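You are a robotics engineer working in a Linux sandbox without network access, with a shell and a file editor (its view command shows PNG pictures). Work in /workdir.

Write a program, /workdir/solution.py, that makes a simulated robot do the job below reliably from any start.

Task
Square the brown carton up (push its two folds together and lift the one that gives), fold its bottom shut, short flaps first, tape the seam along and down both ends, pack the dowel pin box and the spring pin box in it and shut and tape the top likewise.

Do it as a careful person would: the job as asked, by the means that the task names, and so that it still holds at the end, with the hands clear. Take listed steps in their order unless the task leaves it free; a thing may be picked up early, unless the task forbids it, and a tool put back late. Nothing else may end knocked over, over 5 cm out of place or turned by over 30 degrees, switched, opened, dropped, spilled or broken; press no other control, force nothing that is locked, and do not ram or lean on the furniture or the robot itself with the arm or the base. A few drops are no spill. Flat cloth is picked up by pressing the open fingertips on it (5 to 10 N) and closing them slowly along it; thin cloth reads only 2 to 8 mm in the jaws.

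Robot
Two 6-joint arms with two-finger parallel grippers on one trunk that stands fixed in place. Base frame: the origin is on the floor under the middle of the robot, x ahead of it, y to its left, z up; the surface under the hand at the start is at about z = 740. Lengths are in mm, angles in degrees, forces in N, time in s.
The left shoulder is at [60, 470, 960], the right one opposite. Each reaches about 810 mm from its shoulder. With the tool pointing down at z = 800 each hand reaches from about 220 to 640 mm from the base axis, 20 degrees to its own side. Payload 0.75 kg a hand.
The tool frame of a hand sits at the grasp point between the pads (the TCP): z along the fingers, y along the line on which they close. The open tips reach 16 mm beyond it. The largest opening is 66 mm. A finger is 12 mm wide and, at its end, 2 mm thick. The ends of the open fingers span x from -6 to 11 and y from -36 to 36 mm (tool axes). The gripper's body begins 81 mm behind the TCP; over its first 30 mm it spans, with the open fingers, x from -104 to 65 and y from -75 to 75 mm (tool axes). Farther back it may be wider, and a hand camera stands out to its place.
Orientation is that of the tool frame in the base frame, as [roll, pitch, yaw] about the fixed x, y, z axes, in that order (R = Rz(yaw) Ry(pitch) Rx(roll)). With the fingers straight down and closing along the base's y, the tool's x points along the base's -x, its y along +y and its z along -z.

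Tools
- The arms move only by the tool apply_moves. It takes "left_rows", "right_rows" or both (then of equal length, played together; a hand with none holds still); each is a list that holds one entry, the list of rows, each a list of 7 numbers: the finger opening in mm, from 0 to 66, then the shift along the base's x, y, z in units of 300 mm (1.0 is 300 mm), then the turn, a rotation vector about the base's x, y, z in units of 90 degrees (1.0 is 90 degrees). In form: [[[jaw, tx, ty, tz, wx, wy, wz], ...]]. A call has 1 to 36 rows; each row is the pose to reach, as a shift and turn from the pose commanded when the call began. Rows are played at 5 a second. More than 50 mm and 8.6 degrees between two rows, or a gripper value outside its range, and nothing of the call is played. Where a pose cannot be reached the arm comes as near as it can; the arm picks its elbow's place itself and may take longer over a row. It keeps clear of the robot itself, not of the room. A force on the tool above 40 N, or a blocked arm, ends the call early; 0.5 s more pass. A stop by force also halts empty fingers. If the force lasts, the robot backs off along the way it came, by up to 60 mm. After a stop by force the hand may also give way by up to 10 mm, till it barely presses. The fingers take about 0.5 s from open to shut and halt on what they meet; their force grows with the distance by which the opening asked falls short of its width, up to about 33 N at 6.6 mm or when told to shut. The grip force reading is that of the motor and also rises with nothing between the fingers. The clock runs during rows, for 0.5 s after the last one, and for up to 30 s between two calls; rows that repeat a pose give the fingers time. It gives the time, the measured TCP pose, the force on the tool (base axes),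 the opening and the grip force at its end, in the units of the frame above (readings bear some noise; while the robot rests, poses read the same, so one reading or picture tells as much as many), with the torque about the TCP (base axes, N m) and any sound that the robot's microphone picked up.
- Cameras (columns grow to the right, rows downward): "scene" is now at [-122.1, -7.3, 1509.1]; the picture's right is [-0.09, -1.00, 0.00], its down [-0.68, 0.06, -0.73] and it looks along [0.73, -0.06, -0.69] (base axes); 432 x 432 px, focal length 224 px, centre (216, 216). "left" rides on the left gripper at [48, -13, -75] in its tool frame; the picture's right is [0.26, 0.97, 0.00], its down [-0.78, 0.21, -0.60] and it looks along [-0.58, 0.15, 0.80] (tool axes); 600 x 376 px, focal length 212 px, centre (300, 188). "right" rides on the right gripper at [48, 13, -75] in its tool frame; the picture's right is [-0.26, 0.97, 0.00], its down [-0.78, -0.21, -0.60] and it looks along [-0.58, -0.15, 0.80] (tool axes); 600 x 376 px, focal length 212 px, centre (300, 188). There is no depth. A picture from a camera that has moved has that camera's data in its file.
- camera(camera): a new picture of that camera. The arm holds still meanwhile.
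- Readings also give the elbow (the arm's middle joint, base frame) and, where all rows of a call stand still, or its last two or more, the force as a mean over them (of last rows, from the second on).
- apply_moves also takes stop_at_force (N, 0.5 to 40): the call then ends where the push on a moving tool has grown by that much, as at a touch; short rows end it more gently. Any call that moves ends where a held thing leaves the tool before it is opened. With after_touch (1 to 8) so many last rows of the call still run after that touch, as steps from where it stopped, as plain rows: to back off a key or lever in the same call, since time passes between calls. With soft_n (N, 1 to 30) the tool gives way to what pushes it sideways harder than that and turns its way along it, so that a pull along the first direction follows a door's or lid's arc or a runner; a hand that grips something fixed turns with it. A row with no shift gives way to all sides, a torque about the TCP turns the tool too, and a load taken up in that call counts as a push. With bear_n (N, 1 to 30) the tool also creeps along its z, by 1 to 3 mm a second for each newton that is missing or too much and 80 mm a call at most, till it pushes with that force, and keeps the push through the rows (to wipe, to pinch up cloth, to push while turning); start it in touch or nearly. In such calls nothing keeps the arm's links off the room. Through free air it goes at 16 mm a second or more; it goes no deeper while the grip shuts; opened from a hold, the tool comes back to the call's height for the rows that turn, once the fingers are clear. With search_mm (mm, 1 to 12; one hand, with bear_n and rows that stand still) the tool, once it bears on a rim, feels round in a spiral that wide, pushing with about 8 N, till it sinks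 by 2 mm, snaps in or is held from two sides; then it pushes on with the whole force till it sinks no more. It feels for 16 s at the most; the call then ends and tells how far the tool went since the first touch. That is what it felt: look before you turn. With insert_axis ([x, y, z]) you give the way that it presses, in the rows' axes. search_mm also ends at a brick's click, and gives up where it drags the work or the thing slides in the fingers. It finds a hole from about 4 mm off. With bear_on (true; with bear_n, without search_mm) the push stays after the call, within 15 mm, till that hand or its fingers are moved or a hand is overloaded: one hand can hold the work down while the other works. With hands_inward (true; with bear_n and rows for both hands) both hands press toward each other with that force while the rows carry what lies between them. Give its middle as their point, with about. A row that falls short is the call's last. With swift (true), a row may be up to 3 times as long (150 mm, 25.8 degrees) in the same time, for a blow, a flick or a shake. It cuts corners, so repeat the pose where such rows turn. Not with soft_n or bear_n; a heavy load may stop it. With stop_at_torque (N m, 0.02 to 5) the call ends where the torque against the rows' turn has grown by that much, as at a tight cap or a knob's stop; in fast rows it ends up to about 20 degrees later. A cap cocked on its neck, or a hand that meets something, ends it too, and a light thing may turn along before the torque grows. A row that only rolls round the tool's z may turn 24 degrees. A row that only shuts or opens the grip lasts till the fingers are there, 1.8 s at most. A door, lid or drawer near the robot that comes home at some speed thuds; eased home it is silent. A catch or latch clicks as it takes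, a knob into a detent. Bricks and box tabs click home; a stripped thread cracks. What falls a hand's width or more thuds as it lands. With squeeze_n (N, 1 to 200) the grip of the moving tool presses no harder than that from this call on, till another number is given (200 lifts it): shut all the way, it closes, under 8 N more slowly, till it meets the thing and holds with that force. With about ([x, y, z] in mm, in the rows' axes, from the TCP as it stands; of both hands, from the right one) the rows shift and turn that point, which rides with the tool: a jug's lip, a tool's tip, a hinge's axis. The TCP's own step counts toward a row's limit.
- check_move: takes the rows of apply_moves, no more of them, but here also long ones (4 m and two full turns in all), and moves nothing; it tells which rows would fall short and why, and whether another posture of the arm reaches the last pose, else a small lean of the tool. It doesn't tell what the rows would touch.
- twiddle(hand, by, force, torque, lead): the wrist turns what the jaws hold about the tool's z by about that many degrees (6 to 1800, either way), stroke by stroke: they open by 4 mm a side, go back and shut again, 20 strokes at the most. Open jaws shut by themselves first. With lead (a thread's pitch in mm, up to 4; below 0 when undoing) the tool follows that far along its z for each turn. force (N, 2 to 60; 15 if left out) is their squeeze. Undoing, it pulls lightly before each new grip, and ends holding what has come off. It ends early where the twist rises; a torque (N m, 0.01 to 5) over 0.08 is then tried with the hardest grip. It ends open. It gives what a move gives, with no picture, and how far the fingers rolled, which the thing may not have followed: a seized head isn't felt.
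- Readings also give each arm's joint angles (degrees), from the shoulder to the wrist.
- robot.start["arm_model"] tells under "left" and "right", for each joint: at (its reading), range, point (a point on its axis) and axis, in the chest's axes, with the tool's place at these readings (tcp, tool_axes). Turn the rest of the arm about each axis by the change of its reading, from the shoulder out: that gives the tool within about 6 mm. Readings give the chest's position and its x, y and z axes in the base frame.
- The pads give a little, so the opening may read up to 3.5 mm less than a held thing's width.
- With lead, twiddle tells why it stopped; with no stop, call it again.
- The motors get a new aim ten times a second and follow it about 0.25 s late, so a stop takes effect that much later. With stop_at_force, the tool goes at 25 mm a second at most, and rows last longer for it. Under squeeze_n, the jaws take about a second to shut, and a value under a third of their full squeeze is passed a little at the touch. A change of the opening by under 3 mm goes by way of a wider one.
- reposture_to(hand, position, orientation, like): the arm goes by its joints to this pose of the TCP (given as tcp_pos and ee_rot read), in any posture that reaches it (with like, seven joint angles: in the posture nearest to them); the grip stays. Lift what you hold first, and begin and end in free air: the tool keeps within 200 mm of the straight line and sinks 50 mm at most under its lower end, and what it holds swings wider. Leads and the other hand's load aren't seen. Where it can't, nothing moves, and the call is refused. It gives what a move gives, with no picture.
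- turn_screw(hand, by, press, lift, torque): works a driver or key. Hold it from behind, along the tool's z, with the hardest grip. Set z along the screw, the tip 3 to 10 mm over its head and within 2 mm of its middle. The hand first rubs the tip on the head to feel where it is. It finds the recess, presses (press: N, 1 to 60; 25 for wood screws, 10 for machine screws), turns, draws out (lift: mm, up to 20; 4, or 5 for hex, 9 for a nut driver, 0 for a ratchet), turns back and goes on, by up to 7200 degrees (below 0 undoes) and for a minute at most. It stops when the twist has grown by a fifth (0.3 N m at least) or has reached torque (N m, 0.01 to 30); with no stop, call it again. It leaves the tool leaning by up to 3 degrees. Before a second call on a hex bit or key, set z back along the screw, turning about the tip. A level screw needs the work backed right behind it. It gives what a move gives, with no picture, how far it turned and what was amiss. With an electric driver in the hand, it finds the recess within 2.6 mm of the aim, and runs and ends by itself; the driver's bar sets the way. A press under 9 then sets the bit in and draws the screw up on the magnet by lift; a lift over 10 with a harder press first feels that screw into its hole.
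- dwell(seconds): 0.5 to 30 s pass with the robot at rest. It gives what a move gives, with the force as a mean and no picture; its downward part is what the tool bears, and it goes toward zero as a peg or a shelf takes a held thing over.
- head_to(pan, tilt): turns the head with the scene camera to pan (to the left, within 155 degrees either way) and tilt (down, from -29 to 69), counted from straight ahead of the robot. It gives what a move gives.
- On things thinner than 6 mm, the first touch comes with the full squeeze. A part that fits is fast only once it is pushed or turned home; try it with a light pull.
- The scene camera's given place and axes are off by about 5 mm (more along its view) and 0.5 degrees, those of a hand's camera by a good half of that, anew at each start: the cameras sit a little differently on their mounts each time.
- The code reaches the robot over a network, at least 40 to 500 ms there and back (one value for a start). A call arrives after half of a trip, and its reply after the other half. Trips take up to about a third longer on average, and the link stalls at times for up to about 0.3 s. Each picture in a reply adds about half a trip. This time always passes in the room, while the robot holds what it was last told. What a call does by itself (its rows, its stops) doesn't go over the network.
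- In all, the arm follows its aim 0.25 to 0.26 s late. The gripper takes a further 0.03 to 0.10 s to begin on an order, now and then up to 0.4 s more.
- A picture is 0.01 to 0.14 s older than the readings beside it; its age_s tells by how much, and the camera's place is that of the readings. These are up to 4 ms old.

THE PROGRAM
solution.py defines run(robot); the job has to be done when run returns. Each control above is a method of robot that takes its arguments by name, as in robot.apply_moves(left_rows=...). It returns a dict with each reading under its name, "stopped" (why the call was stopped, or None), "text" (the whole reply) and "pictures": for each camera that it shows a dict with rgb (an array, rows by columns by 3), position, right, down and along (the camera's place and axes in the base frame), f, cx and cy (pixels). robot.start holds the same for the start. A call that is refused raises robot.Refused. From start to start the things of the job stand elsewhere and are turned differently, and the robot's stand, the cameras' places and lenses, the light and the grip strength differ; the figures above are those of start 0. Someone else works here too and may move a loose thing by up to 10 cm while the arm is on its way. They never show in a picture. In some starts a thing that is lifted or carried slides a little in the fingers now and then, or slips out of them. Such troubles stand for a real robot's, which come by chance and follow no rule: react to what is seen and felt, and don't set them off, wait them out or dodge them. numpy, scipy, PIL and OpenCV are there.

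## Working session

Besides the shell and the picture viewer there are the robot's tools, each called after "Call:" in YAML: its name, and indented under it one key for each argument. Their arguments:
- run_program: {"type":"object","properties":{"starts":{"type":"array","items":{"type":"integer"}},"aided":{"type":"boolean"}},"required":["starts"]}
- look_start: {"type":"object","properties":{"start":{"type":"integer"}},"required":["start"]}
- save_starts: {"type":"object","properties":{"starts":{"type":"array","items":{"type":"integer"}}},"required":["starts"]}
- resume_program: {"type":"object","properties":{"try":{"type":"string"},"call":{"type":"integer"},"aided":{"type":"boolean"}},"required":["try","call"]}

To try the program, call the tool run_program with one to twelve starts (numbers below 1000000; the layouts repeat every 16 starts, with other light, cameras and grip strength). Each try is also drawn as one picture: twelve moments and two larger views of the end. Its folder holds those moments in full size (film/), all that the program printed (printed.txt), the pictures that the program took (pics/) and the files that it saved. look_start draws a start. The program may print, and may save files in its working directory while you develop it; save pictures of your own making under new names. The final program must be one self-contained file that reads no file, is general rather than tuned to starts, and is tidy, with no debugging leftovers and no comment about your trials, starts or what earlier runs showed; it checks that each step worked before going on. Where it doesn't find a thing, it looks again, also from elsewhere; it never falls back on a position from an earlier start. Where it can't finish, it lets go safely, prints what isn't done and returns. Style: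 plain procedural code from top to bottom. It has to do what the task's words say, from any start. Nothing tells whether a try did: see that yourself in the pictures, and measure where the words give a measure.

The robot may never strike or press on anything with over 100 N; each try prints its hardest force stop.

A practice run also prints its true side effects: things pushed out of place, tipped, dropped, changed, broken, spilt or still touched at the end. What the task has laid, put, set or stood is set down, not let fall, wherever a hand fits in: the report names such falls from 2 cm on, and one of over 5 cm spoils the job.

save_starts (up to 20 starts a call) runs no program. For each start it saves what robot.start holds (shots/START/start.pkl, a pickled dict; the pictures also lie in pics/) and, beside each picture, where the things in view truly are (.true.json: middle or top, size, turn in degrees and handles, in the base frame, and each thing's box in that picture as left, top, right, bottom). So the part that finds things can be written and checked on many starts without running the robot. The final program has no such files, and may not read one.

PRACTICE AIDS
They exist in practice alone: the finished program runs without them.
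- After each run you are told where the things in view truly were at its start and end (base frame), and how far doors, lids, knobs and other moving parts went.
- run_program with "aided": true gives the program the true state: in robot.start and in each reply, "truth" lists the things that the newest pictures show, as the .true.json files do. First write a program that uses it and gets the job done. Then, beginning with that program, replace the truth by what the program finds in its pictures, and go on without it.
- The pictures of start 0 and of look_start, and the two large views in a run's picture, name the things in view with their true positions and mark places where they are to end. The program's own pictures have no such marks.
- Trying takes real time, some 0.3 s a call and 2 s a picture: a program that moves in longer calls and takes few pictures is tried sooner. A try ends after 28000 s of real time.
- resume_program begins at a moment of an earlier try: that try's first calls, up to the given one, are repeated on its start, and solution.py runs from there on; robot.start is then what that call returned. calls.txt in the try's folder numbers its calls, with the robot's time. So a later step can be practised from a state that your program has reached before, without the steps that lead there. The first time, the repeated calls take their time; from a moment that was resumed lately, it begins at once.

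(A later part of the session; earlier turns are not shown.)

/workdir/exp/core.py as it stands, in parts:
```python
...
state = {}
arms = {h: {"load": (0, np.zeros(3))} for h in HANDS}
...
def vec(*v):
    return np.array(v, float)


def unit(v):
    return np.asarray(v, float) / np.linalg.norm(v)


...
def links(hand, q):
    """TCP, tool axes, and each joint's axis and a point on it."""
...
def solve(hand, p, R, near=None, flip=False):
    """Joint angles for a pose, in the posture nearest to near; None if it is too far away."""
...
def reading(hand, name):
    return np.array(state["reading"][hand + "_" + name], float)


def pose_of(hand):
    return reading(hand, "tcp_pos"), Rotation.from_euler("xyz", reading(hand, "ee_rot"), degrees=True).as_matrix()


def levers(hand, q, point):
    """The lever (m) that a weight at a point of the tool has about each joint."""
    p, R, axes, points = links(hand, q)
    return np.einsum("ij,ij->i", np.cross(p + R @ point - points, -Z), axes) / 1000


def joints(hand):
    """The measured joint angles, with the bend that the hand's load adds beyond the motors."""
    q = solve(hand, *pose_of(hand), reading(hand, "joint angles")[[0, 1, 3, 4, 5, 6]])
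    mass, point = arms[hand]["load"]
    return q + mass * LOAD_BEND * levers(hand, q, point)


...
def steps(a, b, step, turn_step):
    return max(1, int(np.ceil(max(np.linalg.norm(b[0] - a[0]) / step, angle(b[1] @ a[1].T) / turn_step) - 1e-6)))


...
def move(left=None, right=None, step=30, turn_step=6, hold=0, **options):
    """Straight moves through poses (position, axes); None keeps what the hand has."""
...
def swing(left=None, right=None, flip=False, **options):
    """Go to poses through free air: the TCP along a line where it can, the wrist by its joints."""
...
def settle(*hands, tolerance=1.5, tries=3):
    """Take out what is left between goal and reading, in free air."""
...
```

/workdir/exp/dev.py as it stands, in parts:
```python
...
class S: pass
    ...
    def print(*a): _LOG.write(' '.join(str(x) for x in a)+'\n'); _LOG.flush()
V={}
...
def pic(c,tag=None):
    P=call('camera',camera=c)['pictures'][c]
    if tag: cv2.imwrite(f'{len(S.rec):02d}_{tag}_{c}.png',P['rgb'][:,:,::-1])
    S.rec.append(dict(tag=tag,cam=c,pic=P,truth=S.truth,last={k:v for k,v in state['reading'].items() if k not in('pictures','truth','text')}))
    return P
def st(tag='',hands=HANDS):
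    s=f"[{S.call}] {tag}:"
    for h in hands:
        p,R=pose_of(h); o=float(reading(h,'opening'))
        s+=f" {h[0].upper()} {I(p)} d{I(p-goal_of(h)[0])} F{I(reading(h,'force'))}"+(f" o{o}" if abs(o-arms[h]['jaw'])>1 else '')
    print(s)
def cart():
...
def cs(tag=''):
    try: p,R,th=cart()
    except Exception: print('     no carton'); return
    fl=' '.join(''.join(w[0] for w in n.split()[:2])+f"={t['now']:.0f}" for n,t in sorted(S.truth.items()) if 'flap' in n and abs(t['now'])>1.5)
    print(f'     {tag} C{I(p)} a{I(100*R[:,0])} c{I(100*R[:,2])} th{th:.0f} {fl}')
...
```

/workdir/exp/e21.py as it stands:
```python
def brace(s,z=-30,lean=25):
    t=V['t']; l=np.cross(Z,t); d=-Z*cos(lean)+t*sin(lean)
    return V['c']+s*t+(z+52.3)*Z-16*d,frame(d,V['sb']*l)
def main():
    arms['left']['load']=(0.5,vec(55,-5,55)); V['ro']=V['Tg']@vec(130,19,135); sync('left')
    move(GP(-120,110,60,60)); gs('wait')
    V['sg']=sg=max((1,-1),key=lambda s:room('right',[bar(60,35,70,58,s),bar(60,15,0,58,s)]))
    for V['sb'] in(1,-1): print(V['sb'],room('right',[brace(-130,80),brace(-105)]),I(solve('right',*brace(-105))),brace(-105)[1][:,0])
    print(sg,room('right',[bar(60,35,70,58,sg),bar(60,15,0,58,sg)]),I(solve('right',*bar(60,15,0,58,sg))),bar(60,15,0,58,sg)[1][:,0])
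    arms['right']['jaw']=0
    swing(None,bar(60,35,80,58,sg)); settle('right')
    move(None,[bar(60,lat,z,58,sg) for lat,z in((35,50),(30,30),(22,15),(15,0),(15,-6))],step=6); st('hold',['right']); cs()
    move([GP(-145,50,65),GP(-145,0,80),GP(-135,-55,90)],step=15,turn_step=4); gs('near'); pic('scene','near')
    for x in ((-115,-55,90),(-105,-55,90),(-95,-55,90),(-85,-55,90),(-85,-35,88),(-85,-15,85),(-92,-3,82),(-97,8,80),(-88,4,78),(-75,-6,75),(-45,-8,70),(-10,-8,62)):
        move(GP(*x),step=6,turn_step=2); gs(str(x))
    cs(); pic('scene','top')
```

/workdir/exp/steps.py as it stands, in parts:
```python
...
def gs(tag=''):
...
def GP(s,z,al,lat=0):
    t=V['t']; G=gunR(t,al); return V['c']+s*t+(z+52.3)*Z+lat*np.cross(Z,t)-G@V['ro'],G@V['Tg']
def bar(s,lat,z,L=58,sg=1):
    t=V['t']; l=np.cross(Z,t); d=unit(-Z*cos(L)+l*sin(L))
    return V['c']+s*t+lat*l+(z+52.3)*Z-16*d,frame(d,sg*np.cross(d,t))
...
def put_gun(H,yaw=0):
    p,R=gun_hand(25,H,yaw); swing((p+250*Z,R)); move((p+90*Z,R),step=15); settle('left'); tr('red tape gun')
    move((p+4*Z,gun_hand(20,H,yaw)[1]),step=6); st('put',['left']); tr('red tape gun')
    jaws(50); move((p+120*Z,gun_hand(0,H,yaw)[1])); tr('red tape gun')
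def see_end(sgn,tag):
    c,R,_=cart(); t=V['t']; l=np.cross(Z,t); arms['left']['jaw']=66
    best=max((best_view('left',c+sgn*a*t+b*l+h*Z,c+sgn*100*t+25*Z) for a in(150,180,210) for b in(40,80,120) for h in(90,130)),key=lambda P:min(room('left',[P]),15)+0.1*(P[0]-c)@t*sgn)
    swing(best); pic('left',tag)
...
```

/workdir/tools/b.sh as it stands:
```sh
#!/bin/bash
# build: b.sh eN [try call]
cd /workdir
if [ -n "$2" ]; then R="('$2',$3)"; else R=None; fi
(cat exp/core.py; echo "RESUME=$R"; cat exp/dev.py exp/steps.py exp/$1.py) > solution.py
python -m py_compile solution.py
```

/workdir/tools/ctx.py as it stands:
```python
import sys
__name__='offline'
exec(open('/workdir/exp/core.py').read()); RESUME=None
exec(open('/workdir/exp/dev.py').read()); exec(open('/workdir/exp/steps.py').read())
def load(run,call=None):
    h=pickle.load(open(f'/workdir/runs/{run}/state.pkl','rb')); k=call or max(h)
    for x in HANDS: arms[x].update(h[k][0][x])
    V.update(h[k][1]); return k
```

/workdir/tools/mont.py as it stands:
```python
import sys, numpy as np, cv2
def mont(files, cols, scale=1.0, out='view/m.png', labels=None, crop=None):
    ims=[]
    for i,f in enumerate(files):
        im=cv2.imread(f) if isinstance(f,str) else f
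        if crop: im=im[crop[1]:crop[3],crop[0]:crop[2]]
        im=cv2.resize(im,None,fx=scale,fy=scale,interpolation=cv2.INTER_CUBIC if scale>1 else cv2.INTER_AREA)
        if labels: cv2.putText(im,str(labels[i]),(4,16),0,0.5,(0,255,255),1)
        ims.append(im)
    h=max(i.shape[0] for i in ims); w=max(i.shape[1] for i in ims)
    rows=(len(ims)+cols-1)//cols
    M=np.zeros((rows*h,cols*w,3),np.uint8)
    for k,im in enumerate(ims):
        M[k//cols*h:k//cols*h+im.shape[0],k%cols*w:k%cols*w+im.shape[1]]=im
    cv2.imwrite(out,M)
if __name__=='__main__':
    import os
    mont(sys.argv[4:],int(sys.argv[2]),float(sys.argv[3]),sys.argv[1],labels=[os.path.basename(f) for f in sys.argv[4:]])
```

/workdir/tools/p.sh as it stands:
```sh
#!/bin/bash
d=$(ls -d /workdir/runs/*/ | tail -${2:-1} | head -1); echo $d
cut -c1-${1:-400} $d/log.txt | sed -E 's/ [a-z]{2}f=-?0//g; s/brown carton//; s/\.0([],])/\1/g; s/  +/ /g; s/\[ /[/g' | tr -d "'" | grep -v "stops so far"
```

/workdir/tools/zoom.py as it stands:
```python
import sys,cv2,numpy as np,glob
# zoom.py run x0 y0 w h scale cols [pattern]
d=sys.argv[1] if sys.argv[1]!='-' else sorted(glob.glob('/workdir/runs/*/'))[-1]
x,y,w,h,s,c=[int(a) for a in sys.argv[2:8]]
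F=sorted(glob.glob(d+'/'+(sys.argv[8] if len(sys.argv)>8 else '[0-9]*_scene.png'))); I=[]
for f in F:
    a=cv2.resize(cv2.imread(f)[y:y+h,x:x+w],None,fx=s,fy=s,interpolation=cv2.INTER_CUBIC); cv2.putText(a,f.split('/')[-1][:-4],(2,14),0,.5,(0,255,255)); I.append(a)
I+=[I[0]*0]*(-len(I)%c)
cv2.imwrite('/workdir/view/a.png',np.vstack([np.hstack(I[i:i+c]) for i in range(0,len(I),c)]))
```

Call:
resume_program:
  try: "runs/047_start0"
  call: 154
  aided: true

```text
start 0: the program ran to its end; ended at 284 s after 20 calls; force stops 0; side effects: pin carton front bottom is still touched; tape gun is still touched; picture: runs/048_start0/film.png
truly, at the start (base frame, mm): dowel pin box middle [597.0, 88.0, 757.0], turned 96.0 degrees; brown carton inside top [357.0, -32.0, 813.0], turned -101.0 degrees; spring pin box middle [580.0, -133.0, 757.0], turned 153.0 degrees; brown carton back wall middle [374.0, -177.0, 751.0], turned to 178.0 degrees (shut 90.0, open 0.0); brown carton back top flap middle [459.0, -194.0, 751.0], turned to 0.0 degrees (shut 90.0, open 0.0); brown carton back bottom flap middle [289.0, -161.0, 751.0], turned to 0.0 degrees (shut 90.0, open 0.0); red tape gun middle [415.0, 239.0, 769.0], turned 2.0 degrees; brown carton left bottom flap middle [326.0, 5.0, 748.0], turned to 0.0 degrees (shut 90.0, open 0.0); brown carton left wall middle [407.0, -10.0, 748.0], turned to 2.0 degrees (shut 90.0, open 0.0); brown carton front bottom flap middle [316.0, -24.0, 742.0], turned to 0.0 degrees (shut 90.0, open 0.0); brown carton front top flap middle [486.0, -56.0, 742.0], turned to 0.0 degrees (shut 90.0, open 0.0); brown carton left top flap middle [487.0, -26.0, 748.0], turned to 0.0 degrees (shut 90.0, open 0.0)
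truly, at the end (base frame, mm): brown carton middle [298.0, 16.0, 861.0], turned -138.0 degrees; dowel pin box middle [597.0, 88.0, 757.0], turned 96.0 degrees; brown carton inside top [346.0, -38.0, 906.0], turned -138.0 degrees; spring pin box middle [586.0, -135.0, 757.0], turned 154.0 degrees; brown carton front bottom flap middle [322.0, -11.0, 912.0], turned to 90.3 degrees (shut 90.0, open 0.0); brown carton back bottom flap middle [371.0, -64.0, 913.0], turned to 87.9 degrees (shut 90.0, open 0.0); red tape gun middle [346.0, -22.0, 1071.0], turned -132.0 degrees; brown carton back wall middle [395.0, -90.0, 861.0], turned to 89.3 degrees (shut 90.0, open 0.0); brown carton right bottom flap middle [297.0, -81.0, 908.0], turned to 90.0 degrees (shut 90.0, open 0.0); brown carton right wall middle [270.0, -105.0, 861.0], turned to 90.7 degrees (shut 90.0, open 0.0); brown carton front top flap middle [297.0, 17.0, 775.0], turned to -1.6 degrees (shut 90.0, open 0.0); brown carton right top flap middle [270.0, -105.0, 779.0], turned to 0.2 degrees (shut 90.0, open 0.0)
truly, parts that move: brown carton back wall turns from 90 (shut) to 0 (open) degrees: 178 at the start, 89.3 to 178 on the way, 89.3 at the end; brown carton back top flap turns from 90 (shut) to 0 (open) degrees: 0 at the start, 0 to 4.8 on the way, 4 at the end; brown carton back bottom flap turns from 90 (shut) to 0 (open) degrees: 0 at the start, 0 to 87.9 on the way, 87.9 at the end; brown carton left bottom flap turns from 90 (shut) to 0 (open) degrees: 0 at the start, 0 to 90 on the way, 90 at the end; brown carton left wall turns from 90 (shut) to 0 (open) degrees: 2 at the start, 2 to 2 on the way, 2 at the end; brown carton front bottom flap turns from 90 (shut) to 0 (open) degrees: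 0 at the start, 0 to 90.3 on the way, 90.3 at the end; brown carton front top flap turns from 90 (shut) to 0 (open) degrees: 0 at the start, -1.6 to 0.8 on the way, -1.6 at the end; brown carton left top flap turns from 90 (shut) to 0 (open) degrees: 0 at the start, 0 to 0 on the way, 0 at the end
```

```bash
cd /workdir; tools/p.sh;  python tools/zoom.py - 150 100 180 180 3 2
```

```text
/workdir/runs/048_start0/
[156] wait o21.8 felt(-120,59,109) roller s-123 l58 z109 al60 gz(0,-4) inhand(131,16,137)
1 28.57827259578628 (67,6,120,-20,34,41) [-0.7 -0.6 -0.4]
-1 26.692297002268106 (67,6,120,-20,34,-139) [0.7 0.6 0.4]
-1 18.65986736215588 (38,49,57,59,83,-15) [-0.8 -0.6 0. ]
[159] hold: R (384,7,930) d(-3,5,14) F(4,6,11)
 C(342,-38,861) a(75,66,0) c(0,0,-100) th89 bb=87 bt=5 fb=90 lb=90 rb=90
[160] near o21.8 felt(-136,1,-57) roller s-132 l7 z-61 al91 gz(1,-2) inhand(137,22,134)
[162] (-115, -55, 90) o21.8 felt(-119,1,-56) roller s-116 l8 z-60 al91 gz(-1,-2) inhand(138,22,133)
[163] (-105, -55, 90) o21.8 felt(-117,3,-55) roller s-116 l4 z-59 al89 gz(2,-3) inhand(134,20,137)
[164] (-95, -55, 90) o21.9 felt(-112,3,-54) roller s-117 l9 z-60 al87 gz(-1,-2) inhand(138,15,135)
[165] (-85, -55, 90) o22.1 felt(-108,3,-54) roller s-115 l10 z-59 al85 gz(-1,-2) inhand(138,12,134)
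 note [heard: rip]
[166] (-85, -35, 88) o22.1 felt(-106,4,-34) roller s-115 l9 z-39 al83 gz(-2,-2) inhand(137,11,135)
 note [heard: rip]
[167] (-85, -15, 85) o22.1 felt(-106,5,-15) roller s-115 l9 z-18 al80 gz(-1,-2) inhand(137,11,136)
[168] (-92, -3, 82) o22.1 felt(-106,4,-4) roller s-118 l8 z-7 al77 gz(-1,-2) inhand(136,7,136)
[169] (-97, 8, 80) o22.1 felt(-99,1,9) roller s-109 l3 z7 al77 gz(0,-3) inhand(134,10,137)
[170] (-88, 4, 78) o22.1 felt(-99,3,8) roller s-109 l5 z6 al74 gz(-1,-3) inhand(134,10,136)
 note [heard: rip]
[171] (-75, -6, 75) o22.1 felt(-98,4,6) roller s-111 l6 z6 al68 gz(-1,-3) inhand(134,7,136)
 note [heard: rip]
[172] (-45, -8, 70) o22.7 felt(-55,-3,10) roller s-73 l2 z13 al63 gz(-2,-3) inhand(136,1,134)
 note [heard: rip, rip]
[173] (-10, -8, 62) o22.5 felt(-20,0,10) roller s-34 l1 z14 al55 gz(-3,-3) inhand(133,5,137)
 C(346,-37,861) a(75,67,0) c(0,0,-100) th91 bb=88 bt=4 fb=90 ft=-2 rb=90
```

View /workdir/view/a.png

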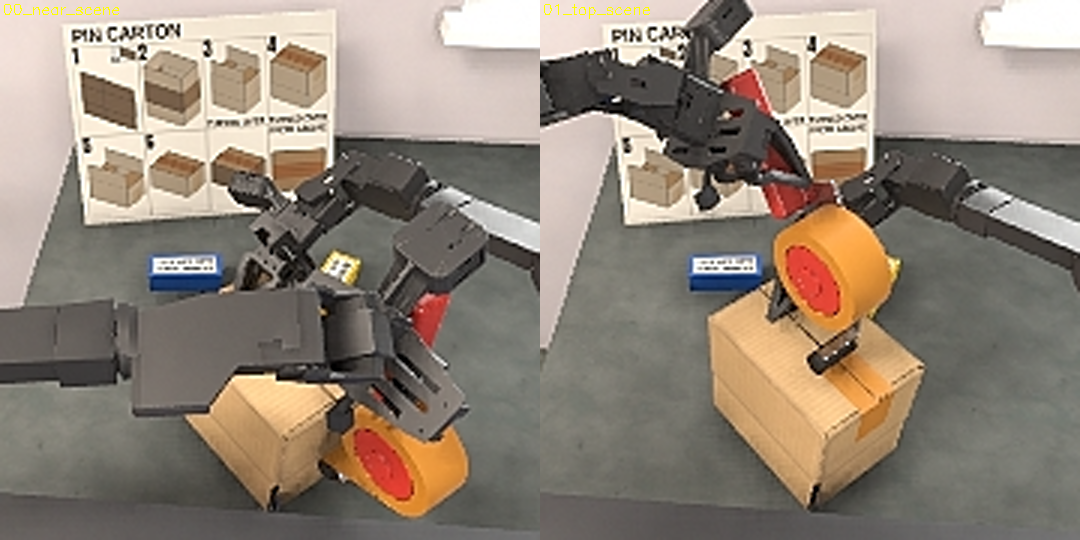

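```bash
cd /workdir; python - <<'E'
s=open('exp/e21.py').read()
open('exp/steps.py','a').write(s[:s.index('def main')])
E
cat > exp/e22.py <<'E'
def main():
    sg=V['sg']; V['sb']=1
    move(None,[bar(70,15,25,58,sg),bar(70,-60,60,58,sg),bar(40,-150,80,45,sg)]); cs()
    for x in ((20,-8,55),(60,-8,48)):
        move(GP(*x),step=6,turn_step=2); gs(str(x))
    cs(); c,R,_=cart(); V['c']=c
    l=np.cross(Z,V['t']); arms['right']['jaw']=66
    p,R=brace(-135,60); swing(None,(p-130*l,R)); move(None,[(p,R),brace(-125,-25)]); settle('right'); move(None,brace(-108,-25),step=6); st('brace',['right']); cs(); pic('scene','brace')
    for x in ((95,-6,42),(118,0,35),(130,-2,30),(115,-12,28),(95,-14,26),(85,-18,25),(80,-28,25),(80,-42,25),(80,-58,25),(85,-58,35),(90,-58,50),(95,-58,62),(100,-58,75),(135,-50,75),(160,20,65)):
        move(GP(*x),step=6,turn_step=2); gs(str(x))
        if x[1]<-15: cs()
    move(GP(100,110,60,200)); move(None,brace(-140,80)); pic('scene','done')
    put_gun(V['H']); see_end(1,'far')
E
tools/b.sh e22 runs/048_start0 174
```

```text
(no output)
```

Call:
resume_program:
  try: "runs/048_start0"
  call: 174
  aided: true

```text
start 0: the program ran to its end; ended at 366 s after 38 calls; force stops 0; side effects: none; picture: runs/049_start0/film.png
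truly, at the start (base frame, mm): dowel pin box middle [597.0, 88.0, 757.0], turned 96.0 degrees; brown carton inside top [357.0, -32.0, 813.0], turned -101.0 degrees; spring pin box middle [580.0, -133.0, 757.0], turned 153.0 degrees; brown carton back wall middle [374.0, -177.0, 751.0], turned to 178.0 degrees (shut 90.0, open 0.0); brown carton back top flap middle [459.0, -194.0, 751.0], turned to 0.0 degrees (shut 90.0, open 0.0); brown carton back bottom flap middle [289.0, -161.0, 751.0], turned to 0.0 degrees (shut 90.0, open 0.0); red tape gun middle [415.0, 239.0, 769.0], turned 2.0 degrees; brown carton left bottom flap middle [326.0, 5.0, 748.0], turned to 0.0 degrees (shut 90.0, open 0.0); brown carton left wall middle [407.0, -10.0, 748.0], turned to 2.0 degrees (shut 90.0, open 0.0); brown carton front bottom flap middle [316.0, -24.0, 742.0], turned to 0.0 degrees (shut 90.0, open 0.0); brown carton front top flap middle [486.0, -56.0, 742.0], turned to 0.0 degrees (shut 90.0, open 0.0); brown carton left top flap middle [487.0, -26.0, 748.0], turned to 0.0 degrees (shut 90.0, open 0.0)
truly, at the end (base frame, mm): brown carton middle [295.0, 19.0, 861.0], turned -135.0 degrees; dowel pin box middle [597.0, 88.0, 757.0], turned 96.0 degrees; brown carton inside top [346.0, -32.0, 906.0], turned -135.0 degrees; spring pin box middle [586.0, -135.0, 757.0], turned 154.0 degrees; brown carton left bottom flap middle [394.0, 15.0, 908.0], turned to 89.8 degrees (shut 90.0, open 0.0); brown carton left wall middle [418.0, 41.0, 861.0], turned to 90.6 degrees (shut 90.0, open 0.0); brown carton right bottom flap middle [300.0, -78.0, 908.0], turned to 89.8 degrees (shut 90.0, open 0.0); brown carton front bottom flap middle [320.0, -6.0, 912.0], turned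 to 90.2 degrees (shut 90.0, open 0.0); brown carton right wall middle [275.0, -104.0, 861.0], turned to 90.6 degrees (shut 90.0, open 0.0); brown carton back bottom flap middle [373.0, -56.0, 913.0], turned to 87.9 degrees (shut 90.0, open 0.0); brown carton left top flap middle [418.0, 41.0, 779.0], turned to 0.0 degrees (shut 90.0, open 0.0); brown carton back wall middle [398.0, -81.0, 861.0], turned to 89.4 degrees (shut 90.0, open 0.0); red tape gun middle [427.0, 225.0, 769.0], turned -1.0 degrees; brown carton front top flap middle [295.0, 19.0, 775.0], turned to 0.2 degrees (shut 90.0, open 0.0); brown carton right top flap middle [275.0, -103.0, 779.0], turned to 0.2 degrees (shut 90.0, open 0.0); carton leaflet middle [843.0, 77.0, 873.0], turned -79.0 degrees
truly, parts that move: brown carton back wall turns from 90 (shut) to 0 (open) degrees: 178 at the start, 89.3 to 178 on the way, 89.4 at the end; brown carton back top flap turns from 90 (shut) to 0 (open) degrees: 0 at the start, 0 to 4.8 on the way, 1 at the end; brown carton back bottom flap turns from 90 (shut) to 0 (open) degrees: 0 at the start, 0 to 88.1 on the way, 87.9 at the end; brown carton left bottom flap turns from 90 (shut) to 0 (open) degrees: 0 at the start, 0 to 90 on the way, 89.8 at the end; brown carton left wall turns from 90 (shut) to 0 (open) degrees: 2 at the start, 2 to 90.6 on the way, 90.6 at the end; brown carton front bottom flap turns from 90 (shut) to 0 (open) degrees: 0 at the start, 0 to 90.3 on the way, 90.2 at the end; brown carton front top flap turns from 90 (shut) to 0 (open) degrees: 0 at the start, -1.5 to 0.8 on the way, 0.2 at the end; brown carton left top flap turns from 90 (shut) to 0 (open) degrees: 0 at the start, 0 to 0 on the way, 0 at the end
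```

```bash
cd /workdir; tools/p.sh;  python tools/zoom.py - 150 100 180 180 2 2; python tools/mont.py view/a.png 2 1 view/a.png $(ls -d runs/*/ | tail -1)/*far_left.png
```

```text
/workdir/runs/049_start0/
 C(346,-37,861) a(75,66,0) c(0,0,-100) th91 bb=88 bt=4 fb=90 rb=90
 note [heard: rip]
[176] (20, -8, 55) o22.6 felt(3,-1,8) roller s-7 l2 z14 al47 gz(-5,0) inhand(134,7,134)
 note [heard: rip, rip]
[177] (60, -8, 48) o22.6 felt(49,-5,6) roller s39 l2 z13 al41 gz(-3,0) inhand(137,6,131)
 C(345,-36,861) a(74,67,0) c(0,0,-100) th91 bb=88 bt=2 fb=90 rb=90
[183] brace: R (256,-108,905) d(-1,2,1) F(-7,-12,-2)
 C(348,-36,861) a(73,68,0) c(0,0,-100) th91 bb=88 bt=2 fb=90 rb=90
 note [heard: rip]
[185] (95, -6, 42) o22.6 felt(86,-1,4) roller s76 l4 z13 al36 gz(-3,0) inhand(135,5,132)
[186] (118, 0, 35) o21.5 felt(113,1,3) roller s111 l7 z4 al34 gz(-2,-1) inhand(135,17,132)
[187] (130, -2, 30) o21.5 felt(125,3,-1) roller s124 l8 z-2 al30 gz(-1,-2) inhand(135,19,132)
[188] (115, -12, 28) o21.5 felt(114,2,-13) roller s116 l8 z-16 al29 gz(-2,-2) inhand(134,22,131)
 note [heard: snap, rip]
[189] (95, -14, 26) o22.5 felt(101,-1,-18) roller s117 l28 z-36 al34 gz(7,-2) inhand(147,42,110)
[190] (85, -18, 25) o23.0 felt(94,-1,-23) roller s117 l40 z-46 al35 gz(13,-3) inhand(151,50,99)
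 C(348,-34,861) a(70,71,0) c(0,0,-100) th91 bb=88 fb=90 rb=90
[191] (80, -28, 25) o23.2 felt(90,-3,-31) roller s117 l46 z-55 al36 gz(17,-4) inhand(155,52,91)
 C(348,-34,861) a(70,71,0) c(0,0,-100) th91 bb=88 fb=90 rb=90
[192] (80, -42, 25) o23.2 felt(90,-3,-45) roller s116 l47 z-70 al35 gz(17,-4) inhand(156,52,90)
 C(347,-34,863) a(70,71,-1) c(-1,-1,-100) th91 bb=88 fb=90 rb=90
[193] (80, -58, 25) o23.2 felt(88,-2,-65) roller s115 l47 z-89 al35 gz(17,-4) inhand(156,52,91)
 C(346,-34,866) a(71,71,-5) c(-3,-4,-100) th91 bb=88 fb=90 rb=90
 note [heard: snap]
[194] (85, -58, 35) o23.2 felt(86,-1,-62) roller s117 l49 z-83 al45 gz(18,0) inhand(156,54,91)
 C(346,-32,861) a(71,71,0) c(0,0,-100) th91 bb=88 fb=90 rb=90
[195] (90, -58, 50) o23.2 felt(96,-4,-56) roller s132 l46 z-68 al60 gz(16,5) inhand(156,55,90)
 C(346,-32,861) a(70,71,0) c(0,0,-100) th91 bb=88 fb=90 rb=90
[196] (95, -58, 62) o23.2 felt(104,-5,-54) roller s143 l47 z-59 al72 gz(14,9) inhand(157,56,89)
 C(346,-32,861) a(70,71,0) c(0,0,-100) th91 bb=88 fb=90 rb=90
[197] (100, -58, 75) o23.2 felt(111,-6,-49) roller s152 l44 z-46 al86 gz(12,11) inhand(156,58,90)
 C(346,-32,861) a(70,71,0) c(0,0,-100) th91 bb=88 fb=90 rb=90
[198] (135, -50, 75) o22.7 felt(132,-5,-50) roller s167 l38 z-49 al83 gz(8,9) inhand(154,53,98)
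 C(346,-32,861) a(71,71,0) c(0,0,-100) th91 bb=88 fb=90 rb=90
[199] (160, 20, 65) o22.7 felt(156,-3,21) roller s186 l39 z18 al72 gz(11,7) inhand(153,48,99)
 ape gun:(429,229,847) yaw-4 tilt21
[207] put: L (379,216,771) d(6,-3,5) F(-6,5,3) o21.9
 ape gun:(429,229,776) yaw-1 tilt4
 ape gun:(427,225,769) yaw-1 tilt0
```

View /workdir/view/a.png

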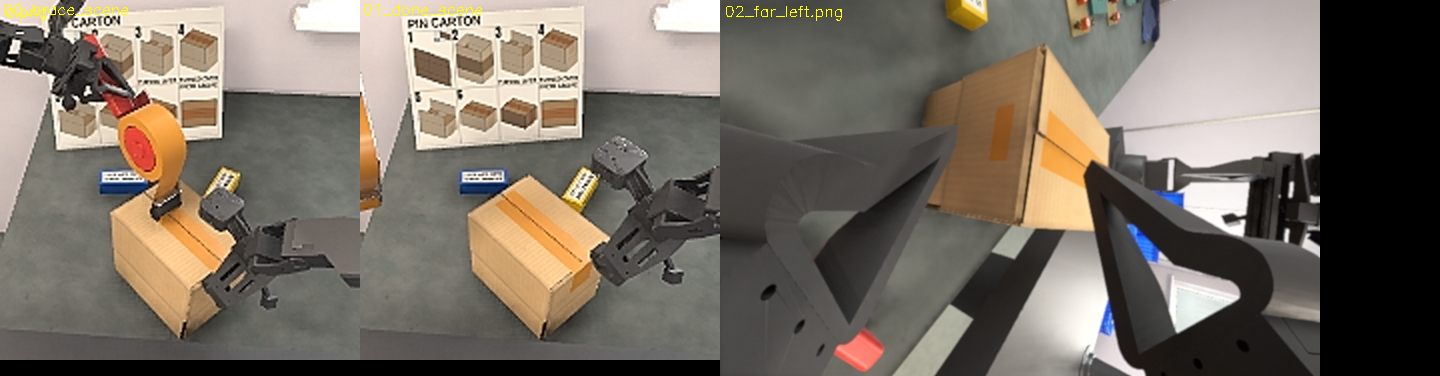

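```bash
cd /workdir
cat > exp/e23.py <<'E'
def main():
    c,R,_=cart(); V['c']=c; V['t']=unit(R[:,0]*[1,1,0])
    for x in ((90,-8,46,-4),(105,-8,45,-4),(115,-8,45,-4),(122,-8,45,-4),(128,-8,45,-4),(118,-4,45,-4),(112,-4,45,-4),(107,-4,45,-4),(103,-4,45,-4),(99,-4,45,-4),(99,-14,45,-4),(99,-26,45,-4),(99,-40,45,-4),(99,-55,45,-4),(99,-55,55,-4),(99,-55,65,-4),(99,-55,75,-4)):
        move(GP(*x),step=5,turn_step=2); gs(str(x))
    cs()
    move([GP(135,-50,75),GP(160,20,65),GP(100,110,60,200)]); move(None,brace(-140,80)); pic('scene','done')
    put_gun(V['H']); see_end(1,'far')
E
tools/b.sh e23 runs/049_start0 184
```

```text
(no output)
```

Call:
resume_program:
  try: "runs/049_start0"
  call: 184
  aided: true

```text
start 0: the program ran to its end; ended at 365 s after 31 calls; force stops 0; side effects: none; picture: runs/050_start0/film.png
truly, at the start (base frame, mm): dowel pin box middle [597.0, 88.0, 757.0], turned 96.0 degrees; brown carton inside top [357.0, -32.0, 813.0], turned -101.0 degrees; spring pin box middle [580.0, -133.0, 757.0], turned 153.0 degrees; brown carton back wall middle [374.0, -177.0, 751.0], turned to 178.0 degrees (shut 90.0, open 0.0); brown carton back top flap middle [459.0, -194.0, 751.0], turned to 0.0 degrees (shut 90.0, open 0.0); brown carton back bottom flap middle [289.0, -161.0, 751.0], turned to 0.0 degrees (shut 90.0, open 0.0); red tape gun middle [415.0, 239.0, 769.0], turned 2.0 degrees; brown carton left bottom flap middle [326.0, 5.0, 748.0], turned to 0.0 degrees (shut 90.0, open 0.0); brown carton left wall middle [407.0, -10.0, 748.0], turned to 2.0 degrees (shut 90.0, open 0.0); brown carton front bottom flap middle [316.0, -24.0, 742.0], turned to 0.0 degrees (shut 90.0, open 0.0); brown carton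 front top flap middle [486.0, -56.0, 742.0], turned to 0.0 degrees (shut 90.0, open 0.0); brown carton left top flap middle [487.0, -26.0, 748.0], turned to 0.0 degrees (shut 90.0, open 0.0)
truly, at the end (base frame, mm): brown carton middle [299.0, 18.0, 861.0], turned -136.0 degrees; dowel pin box middle [597.0, 88.0, 757.0], turned 96.0 degrees; brown carton inside top [349.0, -34.0, 906.0], turned -136.0 degrees; spring pin box middle [586.0, -135.0, 757.0], turned 154.0 degrees; brown carton left bottom flap middle [397.0, 12.0, 908.0], turned to 89.8 degrees (shut 90.0, open 0.0); brown carton left wall middle [422.0, 37.0, 861.0], turned to 90.6 degrees (shut 90.0, open 0.0); brown carton right bottom flap middle [302.0, -79.0, 908.0], turned to 89.8 degrees (shut 90.0, open 0.0); brown carton front bottom flap middle [324.0, -8.0, 912.0], turned to 90.2 degrees (shut 90.0, open 0.0); brown carton right wall middle [276.0, -104.0, 861.0], turned to 90.6 degrees (shut 90.0, open 0.0); brown carton back bottom flap middle [375.0, -59.0, 913.0], turned to 88.0 degrees (shut 90.0, open 0.0); brown carton left top flap middle [422.0, 37.0, 779.0], turned to 0.0 degrees (shut 90.0, open 0.0); brown carton back wall middle [400.0, -84.0, 861.0], turned to 89.4 degrees (shut 90.0, open 0.0); red tape gun middle [426.0, 224.0, 769.0], turned 0.0 degrees; brown carton front top flap middle [299.0, 17.0, 775.0], turned to 0.8 degrees (shut 90.0, open 0.0); brown carton right top flap middle [276.0, -104.0, 779.0], turned to 0.2 degrees (shut 90.0, open 0.0); brown carton back top flap middle [400.0, -84.0, 775.0], turned to 0.5 degrees (shut 90.0, open 0.0)
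truly, parts that move: brown carton back wall turns from 90 (shut) to 0 (open) degrees: 178 at the start, 89.4 to 178 on the way, 89.4 at the end; brown carton back top flap turns from 90 (shut) to 0 (open) degrees: 0 at the start, 0 to 0.5 on the way, 0.5 at the end; brown carton back bottom flap turns from 90 (shut) to 0 (open) degrees: 0 at the start, 0 to 88.2 on the way, 88 at the end; brown carton left bottom flap turns from 90 (shut) to 0 (open) degrees: 0 at the start, 0 to 90 on the way, 89.8 at the end; brown carton left wall turns from 90 (shut) to 0 (open) degrees: 2 at the start, 2 to 90.6 on the way, 90.6 at the end; brown carton front bottom flap turns from 90 (shut) to 0 (open) degrees: 0 at the start, 0 to 90.3 on the way, 90.2 at the end; brown carton front top flap turns from 90 (shut) to 0 (open) degrees: 0 at the start, -1.5 to 0.8 on the way, 0.8 at the end; brown carton left top flap turns from 90 (shut) to 0 (open) degrees: 0 at the start, 0 to 0 on the way, 0 at the end
```

```bash
cd /workdir; tools/p.sh;  python tools/zoom.py - 150 100 180 180 2 1; python tools/mont.py view/a.png 2 1 $(ls -d runs/*/ | tail -1)/*far_left.png view/a.png
```

```text
/workdir/runs/050_start0/
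 note [heard: rip]
[185] (90, -8, 46, -4) o22.4 felt(82,-7,5) roller s71 l-0 z14 al39 gz(-3,0) inhand(136,5,131)
 note [heard: rip]
[186] (105, -8, 45, -4) o22.4 felt(97,-7,4) roller s85 l2 z15 al38 gz(-2,0) inhand(137,3,130)
[187] (115, -8, 45, -4) o22.4 felt(106,-6,4) roller s96 l1 z12 al39 gz(-3,0) inhand(137,6,131)
[188] (122, -8, 45, -4) o22.4 felt(110,-6,1) roller s100 l1 z10 al38 gz(-3,0) inhand(136,5,131)
[189] (128, -8, 45, -4) o21.7 felt(127,-4,-8) roller s129 l2 z-10 al45 gz(-2,-1) inhand(134,22,131)
[190] (118, -4, 45, -4) o21.7 felt(117,-2,-6) roller s118 l5 z-8 al45 gz(-1,-1) inhand(135,22,130)
[191] (112, -4, 45, -4) o21.7 felt(113,-5,-5) roller s116 l3 z-9 al46 gz(-1,-1) inhand(136,24,130)
[192] (107, -4, 45, -4) o21.7 felt(111,-5,-5) roller s116 l1 z-9 al47 gz(-1,-2) inhand(134,26,131)
[193] (103, -4, 45, -4) o21.7 felt(109,-5,-4) roller s116 l1 z-10 al48 gz(-1,-2) inhand(134,28,130)
[194] (99, -4, 45, -4) o21.7 felt(107,-5,-7) roller s116 l2 z-14 al48 gz(-1,-2) inhand(135,30,129)
[195] (99, -14, 45, -4) o21.7 felt(106,-4,-16) roller s116 l3 z-24 al49 gz(0,-2) inhand(135,31,129)
[196] (99, -26, 45, -4) o21.7 felt(106,-6,-28) roller s116 l4 z-36 al49 gz(1,-2) inhand(136,32,127)
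[197] (99, -40, 45, -4) o21.7 felt(105,-4,-43) roller s115 l4 z-52 al49 gz(0,-2) inhand(135,33,129)
[198] (99, -55, 45, -4) o21.8 felt(105,-5,-59) roller s116 l5 z-68 al49 gz(-1,-1) inhand(137,34,128)
[199] (99, -55, 55, -4) o21.8 felt(110,-6,-55) roller s123 l6 z-63 al59 gz(-1,-1) inhand(138,34,127)
[200] (99, -55, 65, -4) o21.8 felt(114,-9,-47) roller s131 l2 z-54 al70 gz(2,-2) inhand(138,37,126)
 note [heard: snap]
[201] (99, -55, 75, -4) o21.8 felt(115,-14,-38) roller s135 l1 z-41 al81 gz(2,-1) inhand(139,39,123)
 C(349,-34,861) a(72,70,0) c(0,0,-100) th91 bb=88 fb=90 lb=90
 ape gun:(426,230,847) yaw-2 tilt21
[210] put: L (378,214,772) d(5,-5,6) F(-8,6,4) o21.8
 ape gun:(427,228,777) yaw-1 tilt5
 ape gun:(426,224,769) yaw0 tilt0
```

View /workdir/view/a.png

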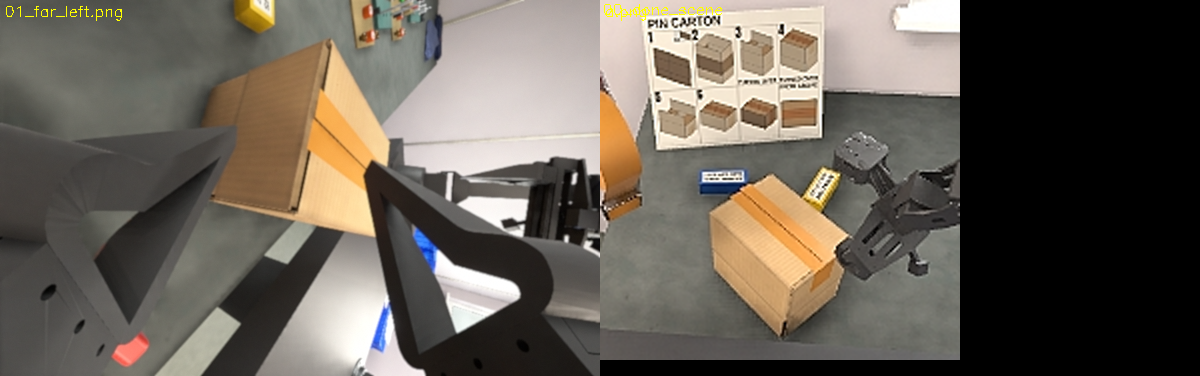

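```bash
cd /workdir; cat > exp/e23.py <<'E'
def main():
    c,R,_=cart(); V['c']=c; V['t']=unit(R[:,0]*[1,1,0])
    for x in ((90,-8,44,-4),(110,-8,40,-4),(130,-8,36,-4),(125,-4,30,-4),(114,-3,27,-4),(108,-3,27,-4),(104,-3,27,-4),(104,-12,27,-4),(101,-20,27,-4),(101,-30,27,-4),(101,-42,27,-4),(101,-55,27,-4),(103,-55,40,-4),(105,-55,55,-4),(108,-55,65,-4),(112,-55,75,-4)):
        move(GP(*x),step=5,turn_step=2); gs(str(x))
    cs()
    move([GP(135,-50,75),GP(160,20,65),GP(100,110,60,200)]); move(None,brace(-140,80)); pic('scene','done')
    put_gun(V['H']); see_end(1,'far')
E
tools/b.sh e23 runs/049_start0 184
```

```text
(no output)
```

Call:
resume_program:
  try: "runs/049_start0"
  call: 184
  aided: true

```text
start 0: the program ran to its end; ended at 367 s after 30 calls; force stops 0; side effects: none; picture: runs/051_start0/film.png
truly, at the start (base frame, mm): dowel pin box middle [597.0, 88.0, 757.0], turned 96.0 degrees; brown carton inside top [357.0, -32.0, 813.0], turned -101.0 degrees; spring pin box middle [580.0, -133.0, 757.0], turned 153.0 degrees; brown carton back wall middle [374.0, -177.0, 751.0], turned to 178.0 degrees (shut 90.0, open 0.0); brown carton back top flap middle [459.0, -194.0, 751.0], turned to 0.0 degrees (shut 90.0, open 0.0); brown carton back bottom flap middle [289.0, -161.0, 751.0], turned to 0.0 degrees (shut 90.0, open 0.0); red tape gun middle [415.0, 239.0, 769.0], turned 2.0 degrees; brown carton left bottom flap middle [326.0, 5.0, 748.0], turned to 0.0 degrees (shut 90.0, open 0.0); brown carton left wall middle [407.0, -10.0, 748.0], turned to 2.0 degrees (shut 90.0, open 0.0); brown carton front bottom flap middle [316.0, -24.0, 742.0], turned to 0.0 degrees (shut 90.0, open 0.0); brown carton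 front top flap middle [486.0, -56.0, 742.0], turned to 0.0 degrees (shut 90.0, open 0.0); brown carton left top flap middle [487.0, -26.0, 748.0], turned to 0.0 degrees (shut 90.0, open 0.0)
truly, at the end (base frame, mm): brown carton middle [298.0, 16.0, 861.0], turned -135.0 degrees; dowel pin box middle [597.0, 88.0, 757.0], turned 96.0 degrees; brown carton inside top [349.0, -35.0, 906.0], turned -135.0 degrees; spring pin box middle [586.0, -135.0, 757.0], turned 154.0 degrees; brown carton left bottom flap middle [396.0, 12.0, 908.0], turned to 89.8 degrees (shut 90.0, open 0.0); brown carton left wall middle [421.0, 38.0, 861.0], turned to 90.6 degrees (shut 90.0, open 0.0); brown carton right bottom flap middle [302.0, -81.0, 908.0], turned to 89.8 degrees (shut 90.0, open 0.0); brown carton front bottom flap middle [323.0, -9.0, 912.0], turned to 90.2 degrees (shut 90.0, open 0.0); brown carton right wall middle [277.0, -106.0, 861.0], turned to 90.6 degrees (shut 90.0, open 0.0); brown carton back bottom flap middle [375.0, -59.0, 913.0], turned to 88.0 degrees (shut 90.0, open 0.0); brown carton left top flap middle [421.0, 38.0, 779.0], turned to 0.0 degrees (shut 90.0, open 0.0); brown carton back wall middle [401.0, -84.0, 861.0], turned to 89.4 degrees (shut 90.0, open 0.0); red tape gun middle [423.0, 222.0, 769.0], turned -2.0 degrees; brown carton front top flap middle [298.0, 16.0, 775.0], turned to 0.4 degrees (shut 90.0, open 0.0); brown carton right top flap middle [277.0, -106.0, 779.0], turned to 0.2 degrees (shut 90.0, open 0.0); carton leaflet middle [843.0, 77.0, 873.0], turned -79.0 degrees
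truly, parts that move: brown carton back wall turns from 90 (shut) to 0 (open) degrees: 178 at the start, 89.4 to 178 on the way, 89.4 at the end; brown carton back top flap turns from 90 (shut) to 0 (open) degrees: 0 at the start, 0 to 0 on the way, 0 at the end; brown carton back bottom flap turns from 90 (shut) to 0 (open) degrees: 0 at the start, 0 to 88.1 on the way, 88 at the end; brown carton left bottom flap turns from 90 (shut) to 0 (open) degrees: 0 at the start, 0 to 89.9 on the way, 89.8 at the end; brown carton left wall turns from 90 (shut) to 0 (open) degrees: 2 at the start, 2 to 90.7 on the way, 90.6 at the end; brown carton front bottom flap turns from 90 (shut) to 0 (open) degrees: 0 at the start, 0 to 90.3 on the way, 90.2 at the end; brown carton front top flap turns from 90 (shut) to 0 (open) degrees: 0 at the start, 0 to 0.4 on the way, 0.4 at the end; brown carton left top flap turns from 90 (shut) to 0 (open) degrees: 0 at the start, 0 to 0 on the way, 0 at the end
```

```bash
cd /workdir; tools/p.sh;  python tools/zoom.py - 150 100 180 180 2 1; python tools/mont.py view/a.png 2 1 $(ls -d runs/*/ | tail -1)/*far_left.png view/a.png
```

```text
/workdir/runs/051_start0/
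 note [heard: rip]
[185] (90, -8, 44, -4) o22.4 felt(81,-8,5) roller s69 l0 z15 al36 gz(-3,1) inhand(138,3,131)
 note [heard: rip]
[186] (110, -8, 40, -4) o22.4 felt(102,-6,3) roller s91 l3 z14 al33 gz(-3,1) inhand(138,4,130)
[187] (130, -8, 36, -4) o21.9 felt(129,-3,-8) roller s130 l3 z-9 al36 gz(-2,-1) inhand(135,21,130)
[188] (125, -4, 30, -4) o21.9 felt(124,-5,-2) roller s125 l3 z-4 al30 gz(-1,-2) inhand(135,20,130)
[189] (114, -3, 27, -4) o21.9 felt(114,-3,-5) roller s116 l4 z-8 al28 gz(-1,-2) inhand(135,22,130)
[190] (108, -3, 27, -4) o21.9 felt(112,-4,-6) roller s115 l5 z-11 al29 gz(0,-2) inhand(137,24,128)
[191] (104, -3, 27, -4) o22.0 felt(111,-5,-6) roller s116 l7 z-14 al30 gz(0,-2) inhand(138,28,125)
[192] (104, -12, 27, -4) o21.9 felt(111,-6,-14) roller s116 l6 z-23 al30 gz(0,-2) inhand(138,29,126)
[193] (101, -20, 27, -4) o21.9 felt(110,-6,-23) roller s116 l7 z-32 al30 gz(0,-2) inhand(138,29,125)
[194] (101, -30, 27, -4) o22.0 felt(109,-6,-32) roller s117 l9 z-43 al31 gz(1,-2) inhand(139,32,123)
[195] (101, -42, 27, -4) o22.0 felt(108,-5,-44) roller s116 l11 z-55 al31 gz(2,-2) inhand(140,32,122)
[196] (101, -55, 27, -4) o22.0 felt(108,-5,-57) roller s116 l11 z-69 al31 gz(2,-2) inhand(140,33,122)
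[197] (103, -55, 40, -4) o22.0 felt(104,-4,-58) roller s116 l13 z-68 al44 gz(2,0) inhand(141,35,121)
[198] (105, -55, 55, -4) o22.0 felt(110,-4,-54) roller s125 l15 z-63 al59 gz(2,1) inhand(142,36,121)
[199] (108, -55, 65, -4) o22.0 felt(116,-7,-51) roller s135 l9 z-57 al70 gz(1,0) inhand(140,39,122)
[200] (112, -55, 75, -4) o22.0 felt(124,-8,-45) roller s142 l8 z-48 al80 gz(-1,0) inhand(141,37,122)
 C(349,-34,861) a(71,71,0) c(0,0,-100) th91 bb=88 fb=90 lb=90 rb=90
 note [heard: snap]
 ape gun:(426,229,848) yaw-2 tilt21
[209] put: L (376,214,774) d(3,-5,8) F(-7,5,4) o22.0
 ape gun:(425,227,778) yaw-1 tilt5
 ape gun:(423,222,769) yaw-2 tilt0
```

View /workdir/view/a.png

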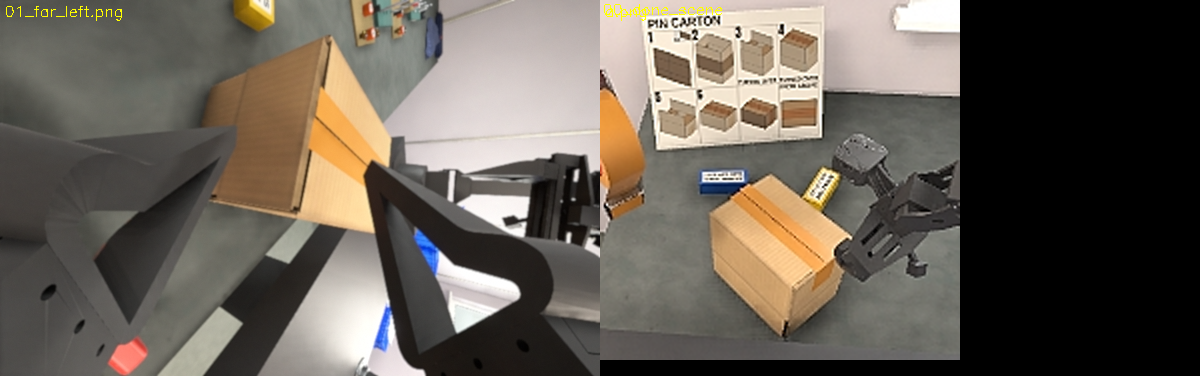

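```bash
cd /workdir; cat > tools/force.py <<'E'
exec(open('/workdir/tools/ctx.py').read())
def rows(run,calls):
    H=pickle.load(open(f'runs/{run}/state.pkl','rb')); Rd=pickle.load(open(f'runs/{run}/reads.pkl','rb'))
    for k in calls:
        if 'left_force' not in Rd[k]: continue
        state['reading']=Rd[k]; a=H[k][0]['left']; arms['left'].update(a); V.update(H[k][1])
        qm=solve('left',*pose_of('left'),a['q']); qc=solve('left',*a['sent'],a['q']); p,R,ax,pt=links('left',qm)
        tau=np.einsum('ij,ij->i',np.cross(p-pt,reading('left','force'))/1000+reading('left','wrist_torque'),ax)
        yield k,qm,qc,tau
if len(sys.argv)==1:
    D=list(rows('047_start0',range(136,154)))+list(rows('048_start0',range(156,174)))+list(rows('051_start0',range(185,201)))
    K=[]
    for j in range(6):
        A=np.array([[(d[1]-d[2])[j],levers('left',d[1],-100*Z)[j],1] for d in D]); y=np.array([d[3][j] for d in D])
        c=np.linalg.lstsq(A,y,rcond=None)[0]; print(j,c.round(2).tolist(),np.std(y-A@c).round(2)); K.append(c[0])
    sys.exit()
K=vec(5,5.2,4.9,1.5,1.85,.25)
for k,qm,qc,tau in rows(sys.argv[1],range(int(sys.argv[2]),int(sys.argv[3]))):
    q=joints('left'); p,R,ax,pt=links('left',q); ro=p+R@vec(132,19,133); J=np.cross(ax,ro-pt)/1000
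    w=1/(K*vec(.2,.7,.5,.25,.27,.3)); F=np.linalg.lstsq(J*w[:,None],K*(q-arms['left']['q'])*w,rcond=None)[0]; t=V['t']
    print(k,vec(F@t,F@np.cross(Z,t),F[2]),q-arms['left']['q'])
E
python tools/force.py; python tools/force.py 048_start0 160 174;  python tools/force.py 049_start0 185 194; python tools/force.py 051_start0 188 197
```

```text
0 [3.55, 0.0, 0.16] 1.58
1 [0.81, 11.73, -5.56] 1.83
2 [3.41, -20.25, 5.16] 2.41
3 [0.56, 5.39, 0.23] 0.58
4 [-3.33, 11.4, -0.8] 2.46
5 [0.21, 0.0, -0.06] 0.09
160 [-0.9 -3.3 -1.2] [ 0.2 -0.3  0.9 -0.3 -0.6  0.3]
162 [-1.2 -1.3  0.7] [ 0.3 -0.   0.3 -0.1 -0.4  0.5]
163 [-2.7  1.1  3.3] [ 0.6 -0.1  0.1  0.3 -0.4  1.3]
164 [-4.1  1.7  3.9] [ 0.9 -0.1 -0.   0.5 -0.4  2.1]
165 [-4.9  3.6  6.2] [ 1.1  0.1 -0.4  0.8 -0.4  2.6]
166 [-3.9  5.7  6.9] [ 1.1  0.2 -0.6  0.9  0.   2.2]
167 [-3.7  3.7  3.8] [ 0.9  0.2 -0.4  1.1 -0.1  2. ]
168 [-3.2  0.3  0.3] [ 0.8  0.3 -0.1  0.2 -0.1  1.9]
169 [-0.   1.2  1.4] [ 0.   0.  -0.2  0.3  0.   0. ]
170 [-2.3 -0.6 -0.2] [ 0.5 -0.4  0.2  0.6 -0.4  0.9]
171 [-5.3  0.7  1.1] [ 1.2 -0.6 -0.3  0.8 -0.3  2.8]
172 [0.  1.  7.7] [ 0.1 -1.2 -0.4  0.6 -0.5  1.1]
173 [-0.7  2.4  4.9] [ 0.3 -1.3 -0.4  0.1  0.   1.7]
185 [-0.3 -0.3  3.8] [ 0.  -0.1 -0.6  0.9  0.2  1.4]
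186 [0.4 1.1 1.7] [-0.  -0.  -0.2  0.1  0.1  0.7]
187 [0.4 1.1 0.8] [-0.1 -0.  -0.1 -0.   0.1  0.3]
188 [2.8 2.1 1.2] [-0.3  0.  -0.1 -0.3  0.  -0.1]
189 [5.3 1.  1. ] [-0.6 -0.1  0.  -0.4 -0.6 -0.9]
190 [7.5 2.6 1.2] [-0.9 -0.2 -0.  -0.5 -0.4 -1.4]
191 [8.5 1.3 2. ] [-1.  -0.2 -0.1 -0.1 -0.4 -1.6]
192 [8.5 1.5 2.6] [-1.   0.  -0.2  0.1 -0.3 -1.2]
193 [7.1 2.4 2. ] [-0.8 -0.1 -0.2 -0.1 -0.1 -1. ]
188 [ 0.2 -1.4 -0.6] [-0.  -0.3  0.1  0.1 -0.2 -0.4]
189 [1.8 0.9 0.1] [-0.2 -0.   0.1 -0.2 -0.  -0.4]
190 [4.3 1.1 1.3] [-0.5  0.   0.2 -0.1 -0.2 -0.6]
191 [5.7 1.5 1.8] [-0.7  0.2 -0.1 -0.1 -0.2 -0.8]
192 [5.3 2.7 2.1] [-0.6  0.1 -0.3 -0.3 -0.1 -0.4]
193 [7.  2.5 2.5] [-0.8  0.1 -0.1 -0.2 -0.2 -0.8]
194 [6.6 2.  2.2] [-0.8 -0.1  0.  -0.1 -0.3 -0.9]
195 [5.5 0.9 1.3] [-0.6 -0.2  0.2 -0.1 -0.3 -1. ]
196 [5.4 1.2 1.6] [-0.6 -0.1 -0.  -0.  -0.2 -0.9]
```

```bash
cd /workdir; ls runs/03[1-5]*/*.png runs/00*/*gun* 2>/dev/null | grep -v film | tr '\n' ' '; ls view
```

```text
runs/031_start0/00_g0_left.png runs/031_start0/01_g1_left.png runs/031_start0/02_g2_left.png runs/031_start0/03_g3_left.png runs/034_start0/00_grip_left.png runs/034_start0/01_lift_scene.png runs/034_start0/02_up_scene.png runs/034_start0/03_above_right.png runs/034_start0/04_hold_right.png runs/034_start0/05_hold_scene.png runs/035_start0/01_above_right.png runs/035_start0/02_hold_right.png a.png
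b.png
m.png
scenes.png
truth.txt
```

```bash
cd /workdir; python tools/mont.py view/a.png 2 1 runs/031_start0/0[0-3]_g*_left.png
```

```text
(no output)
```

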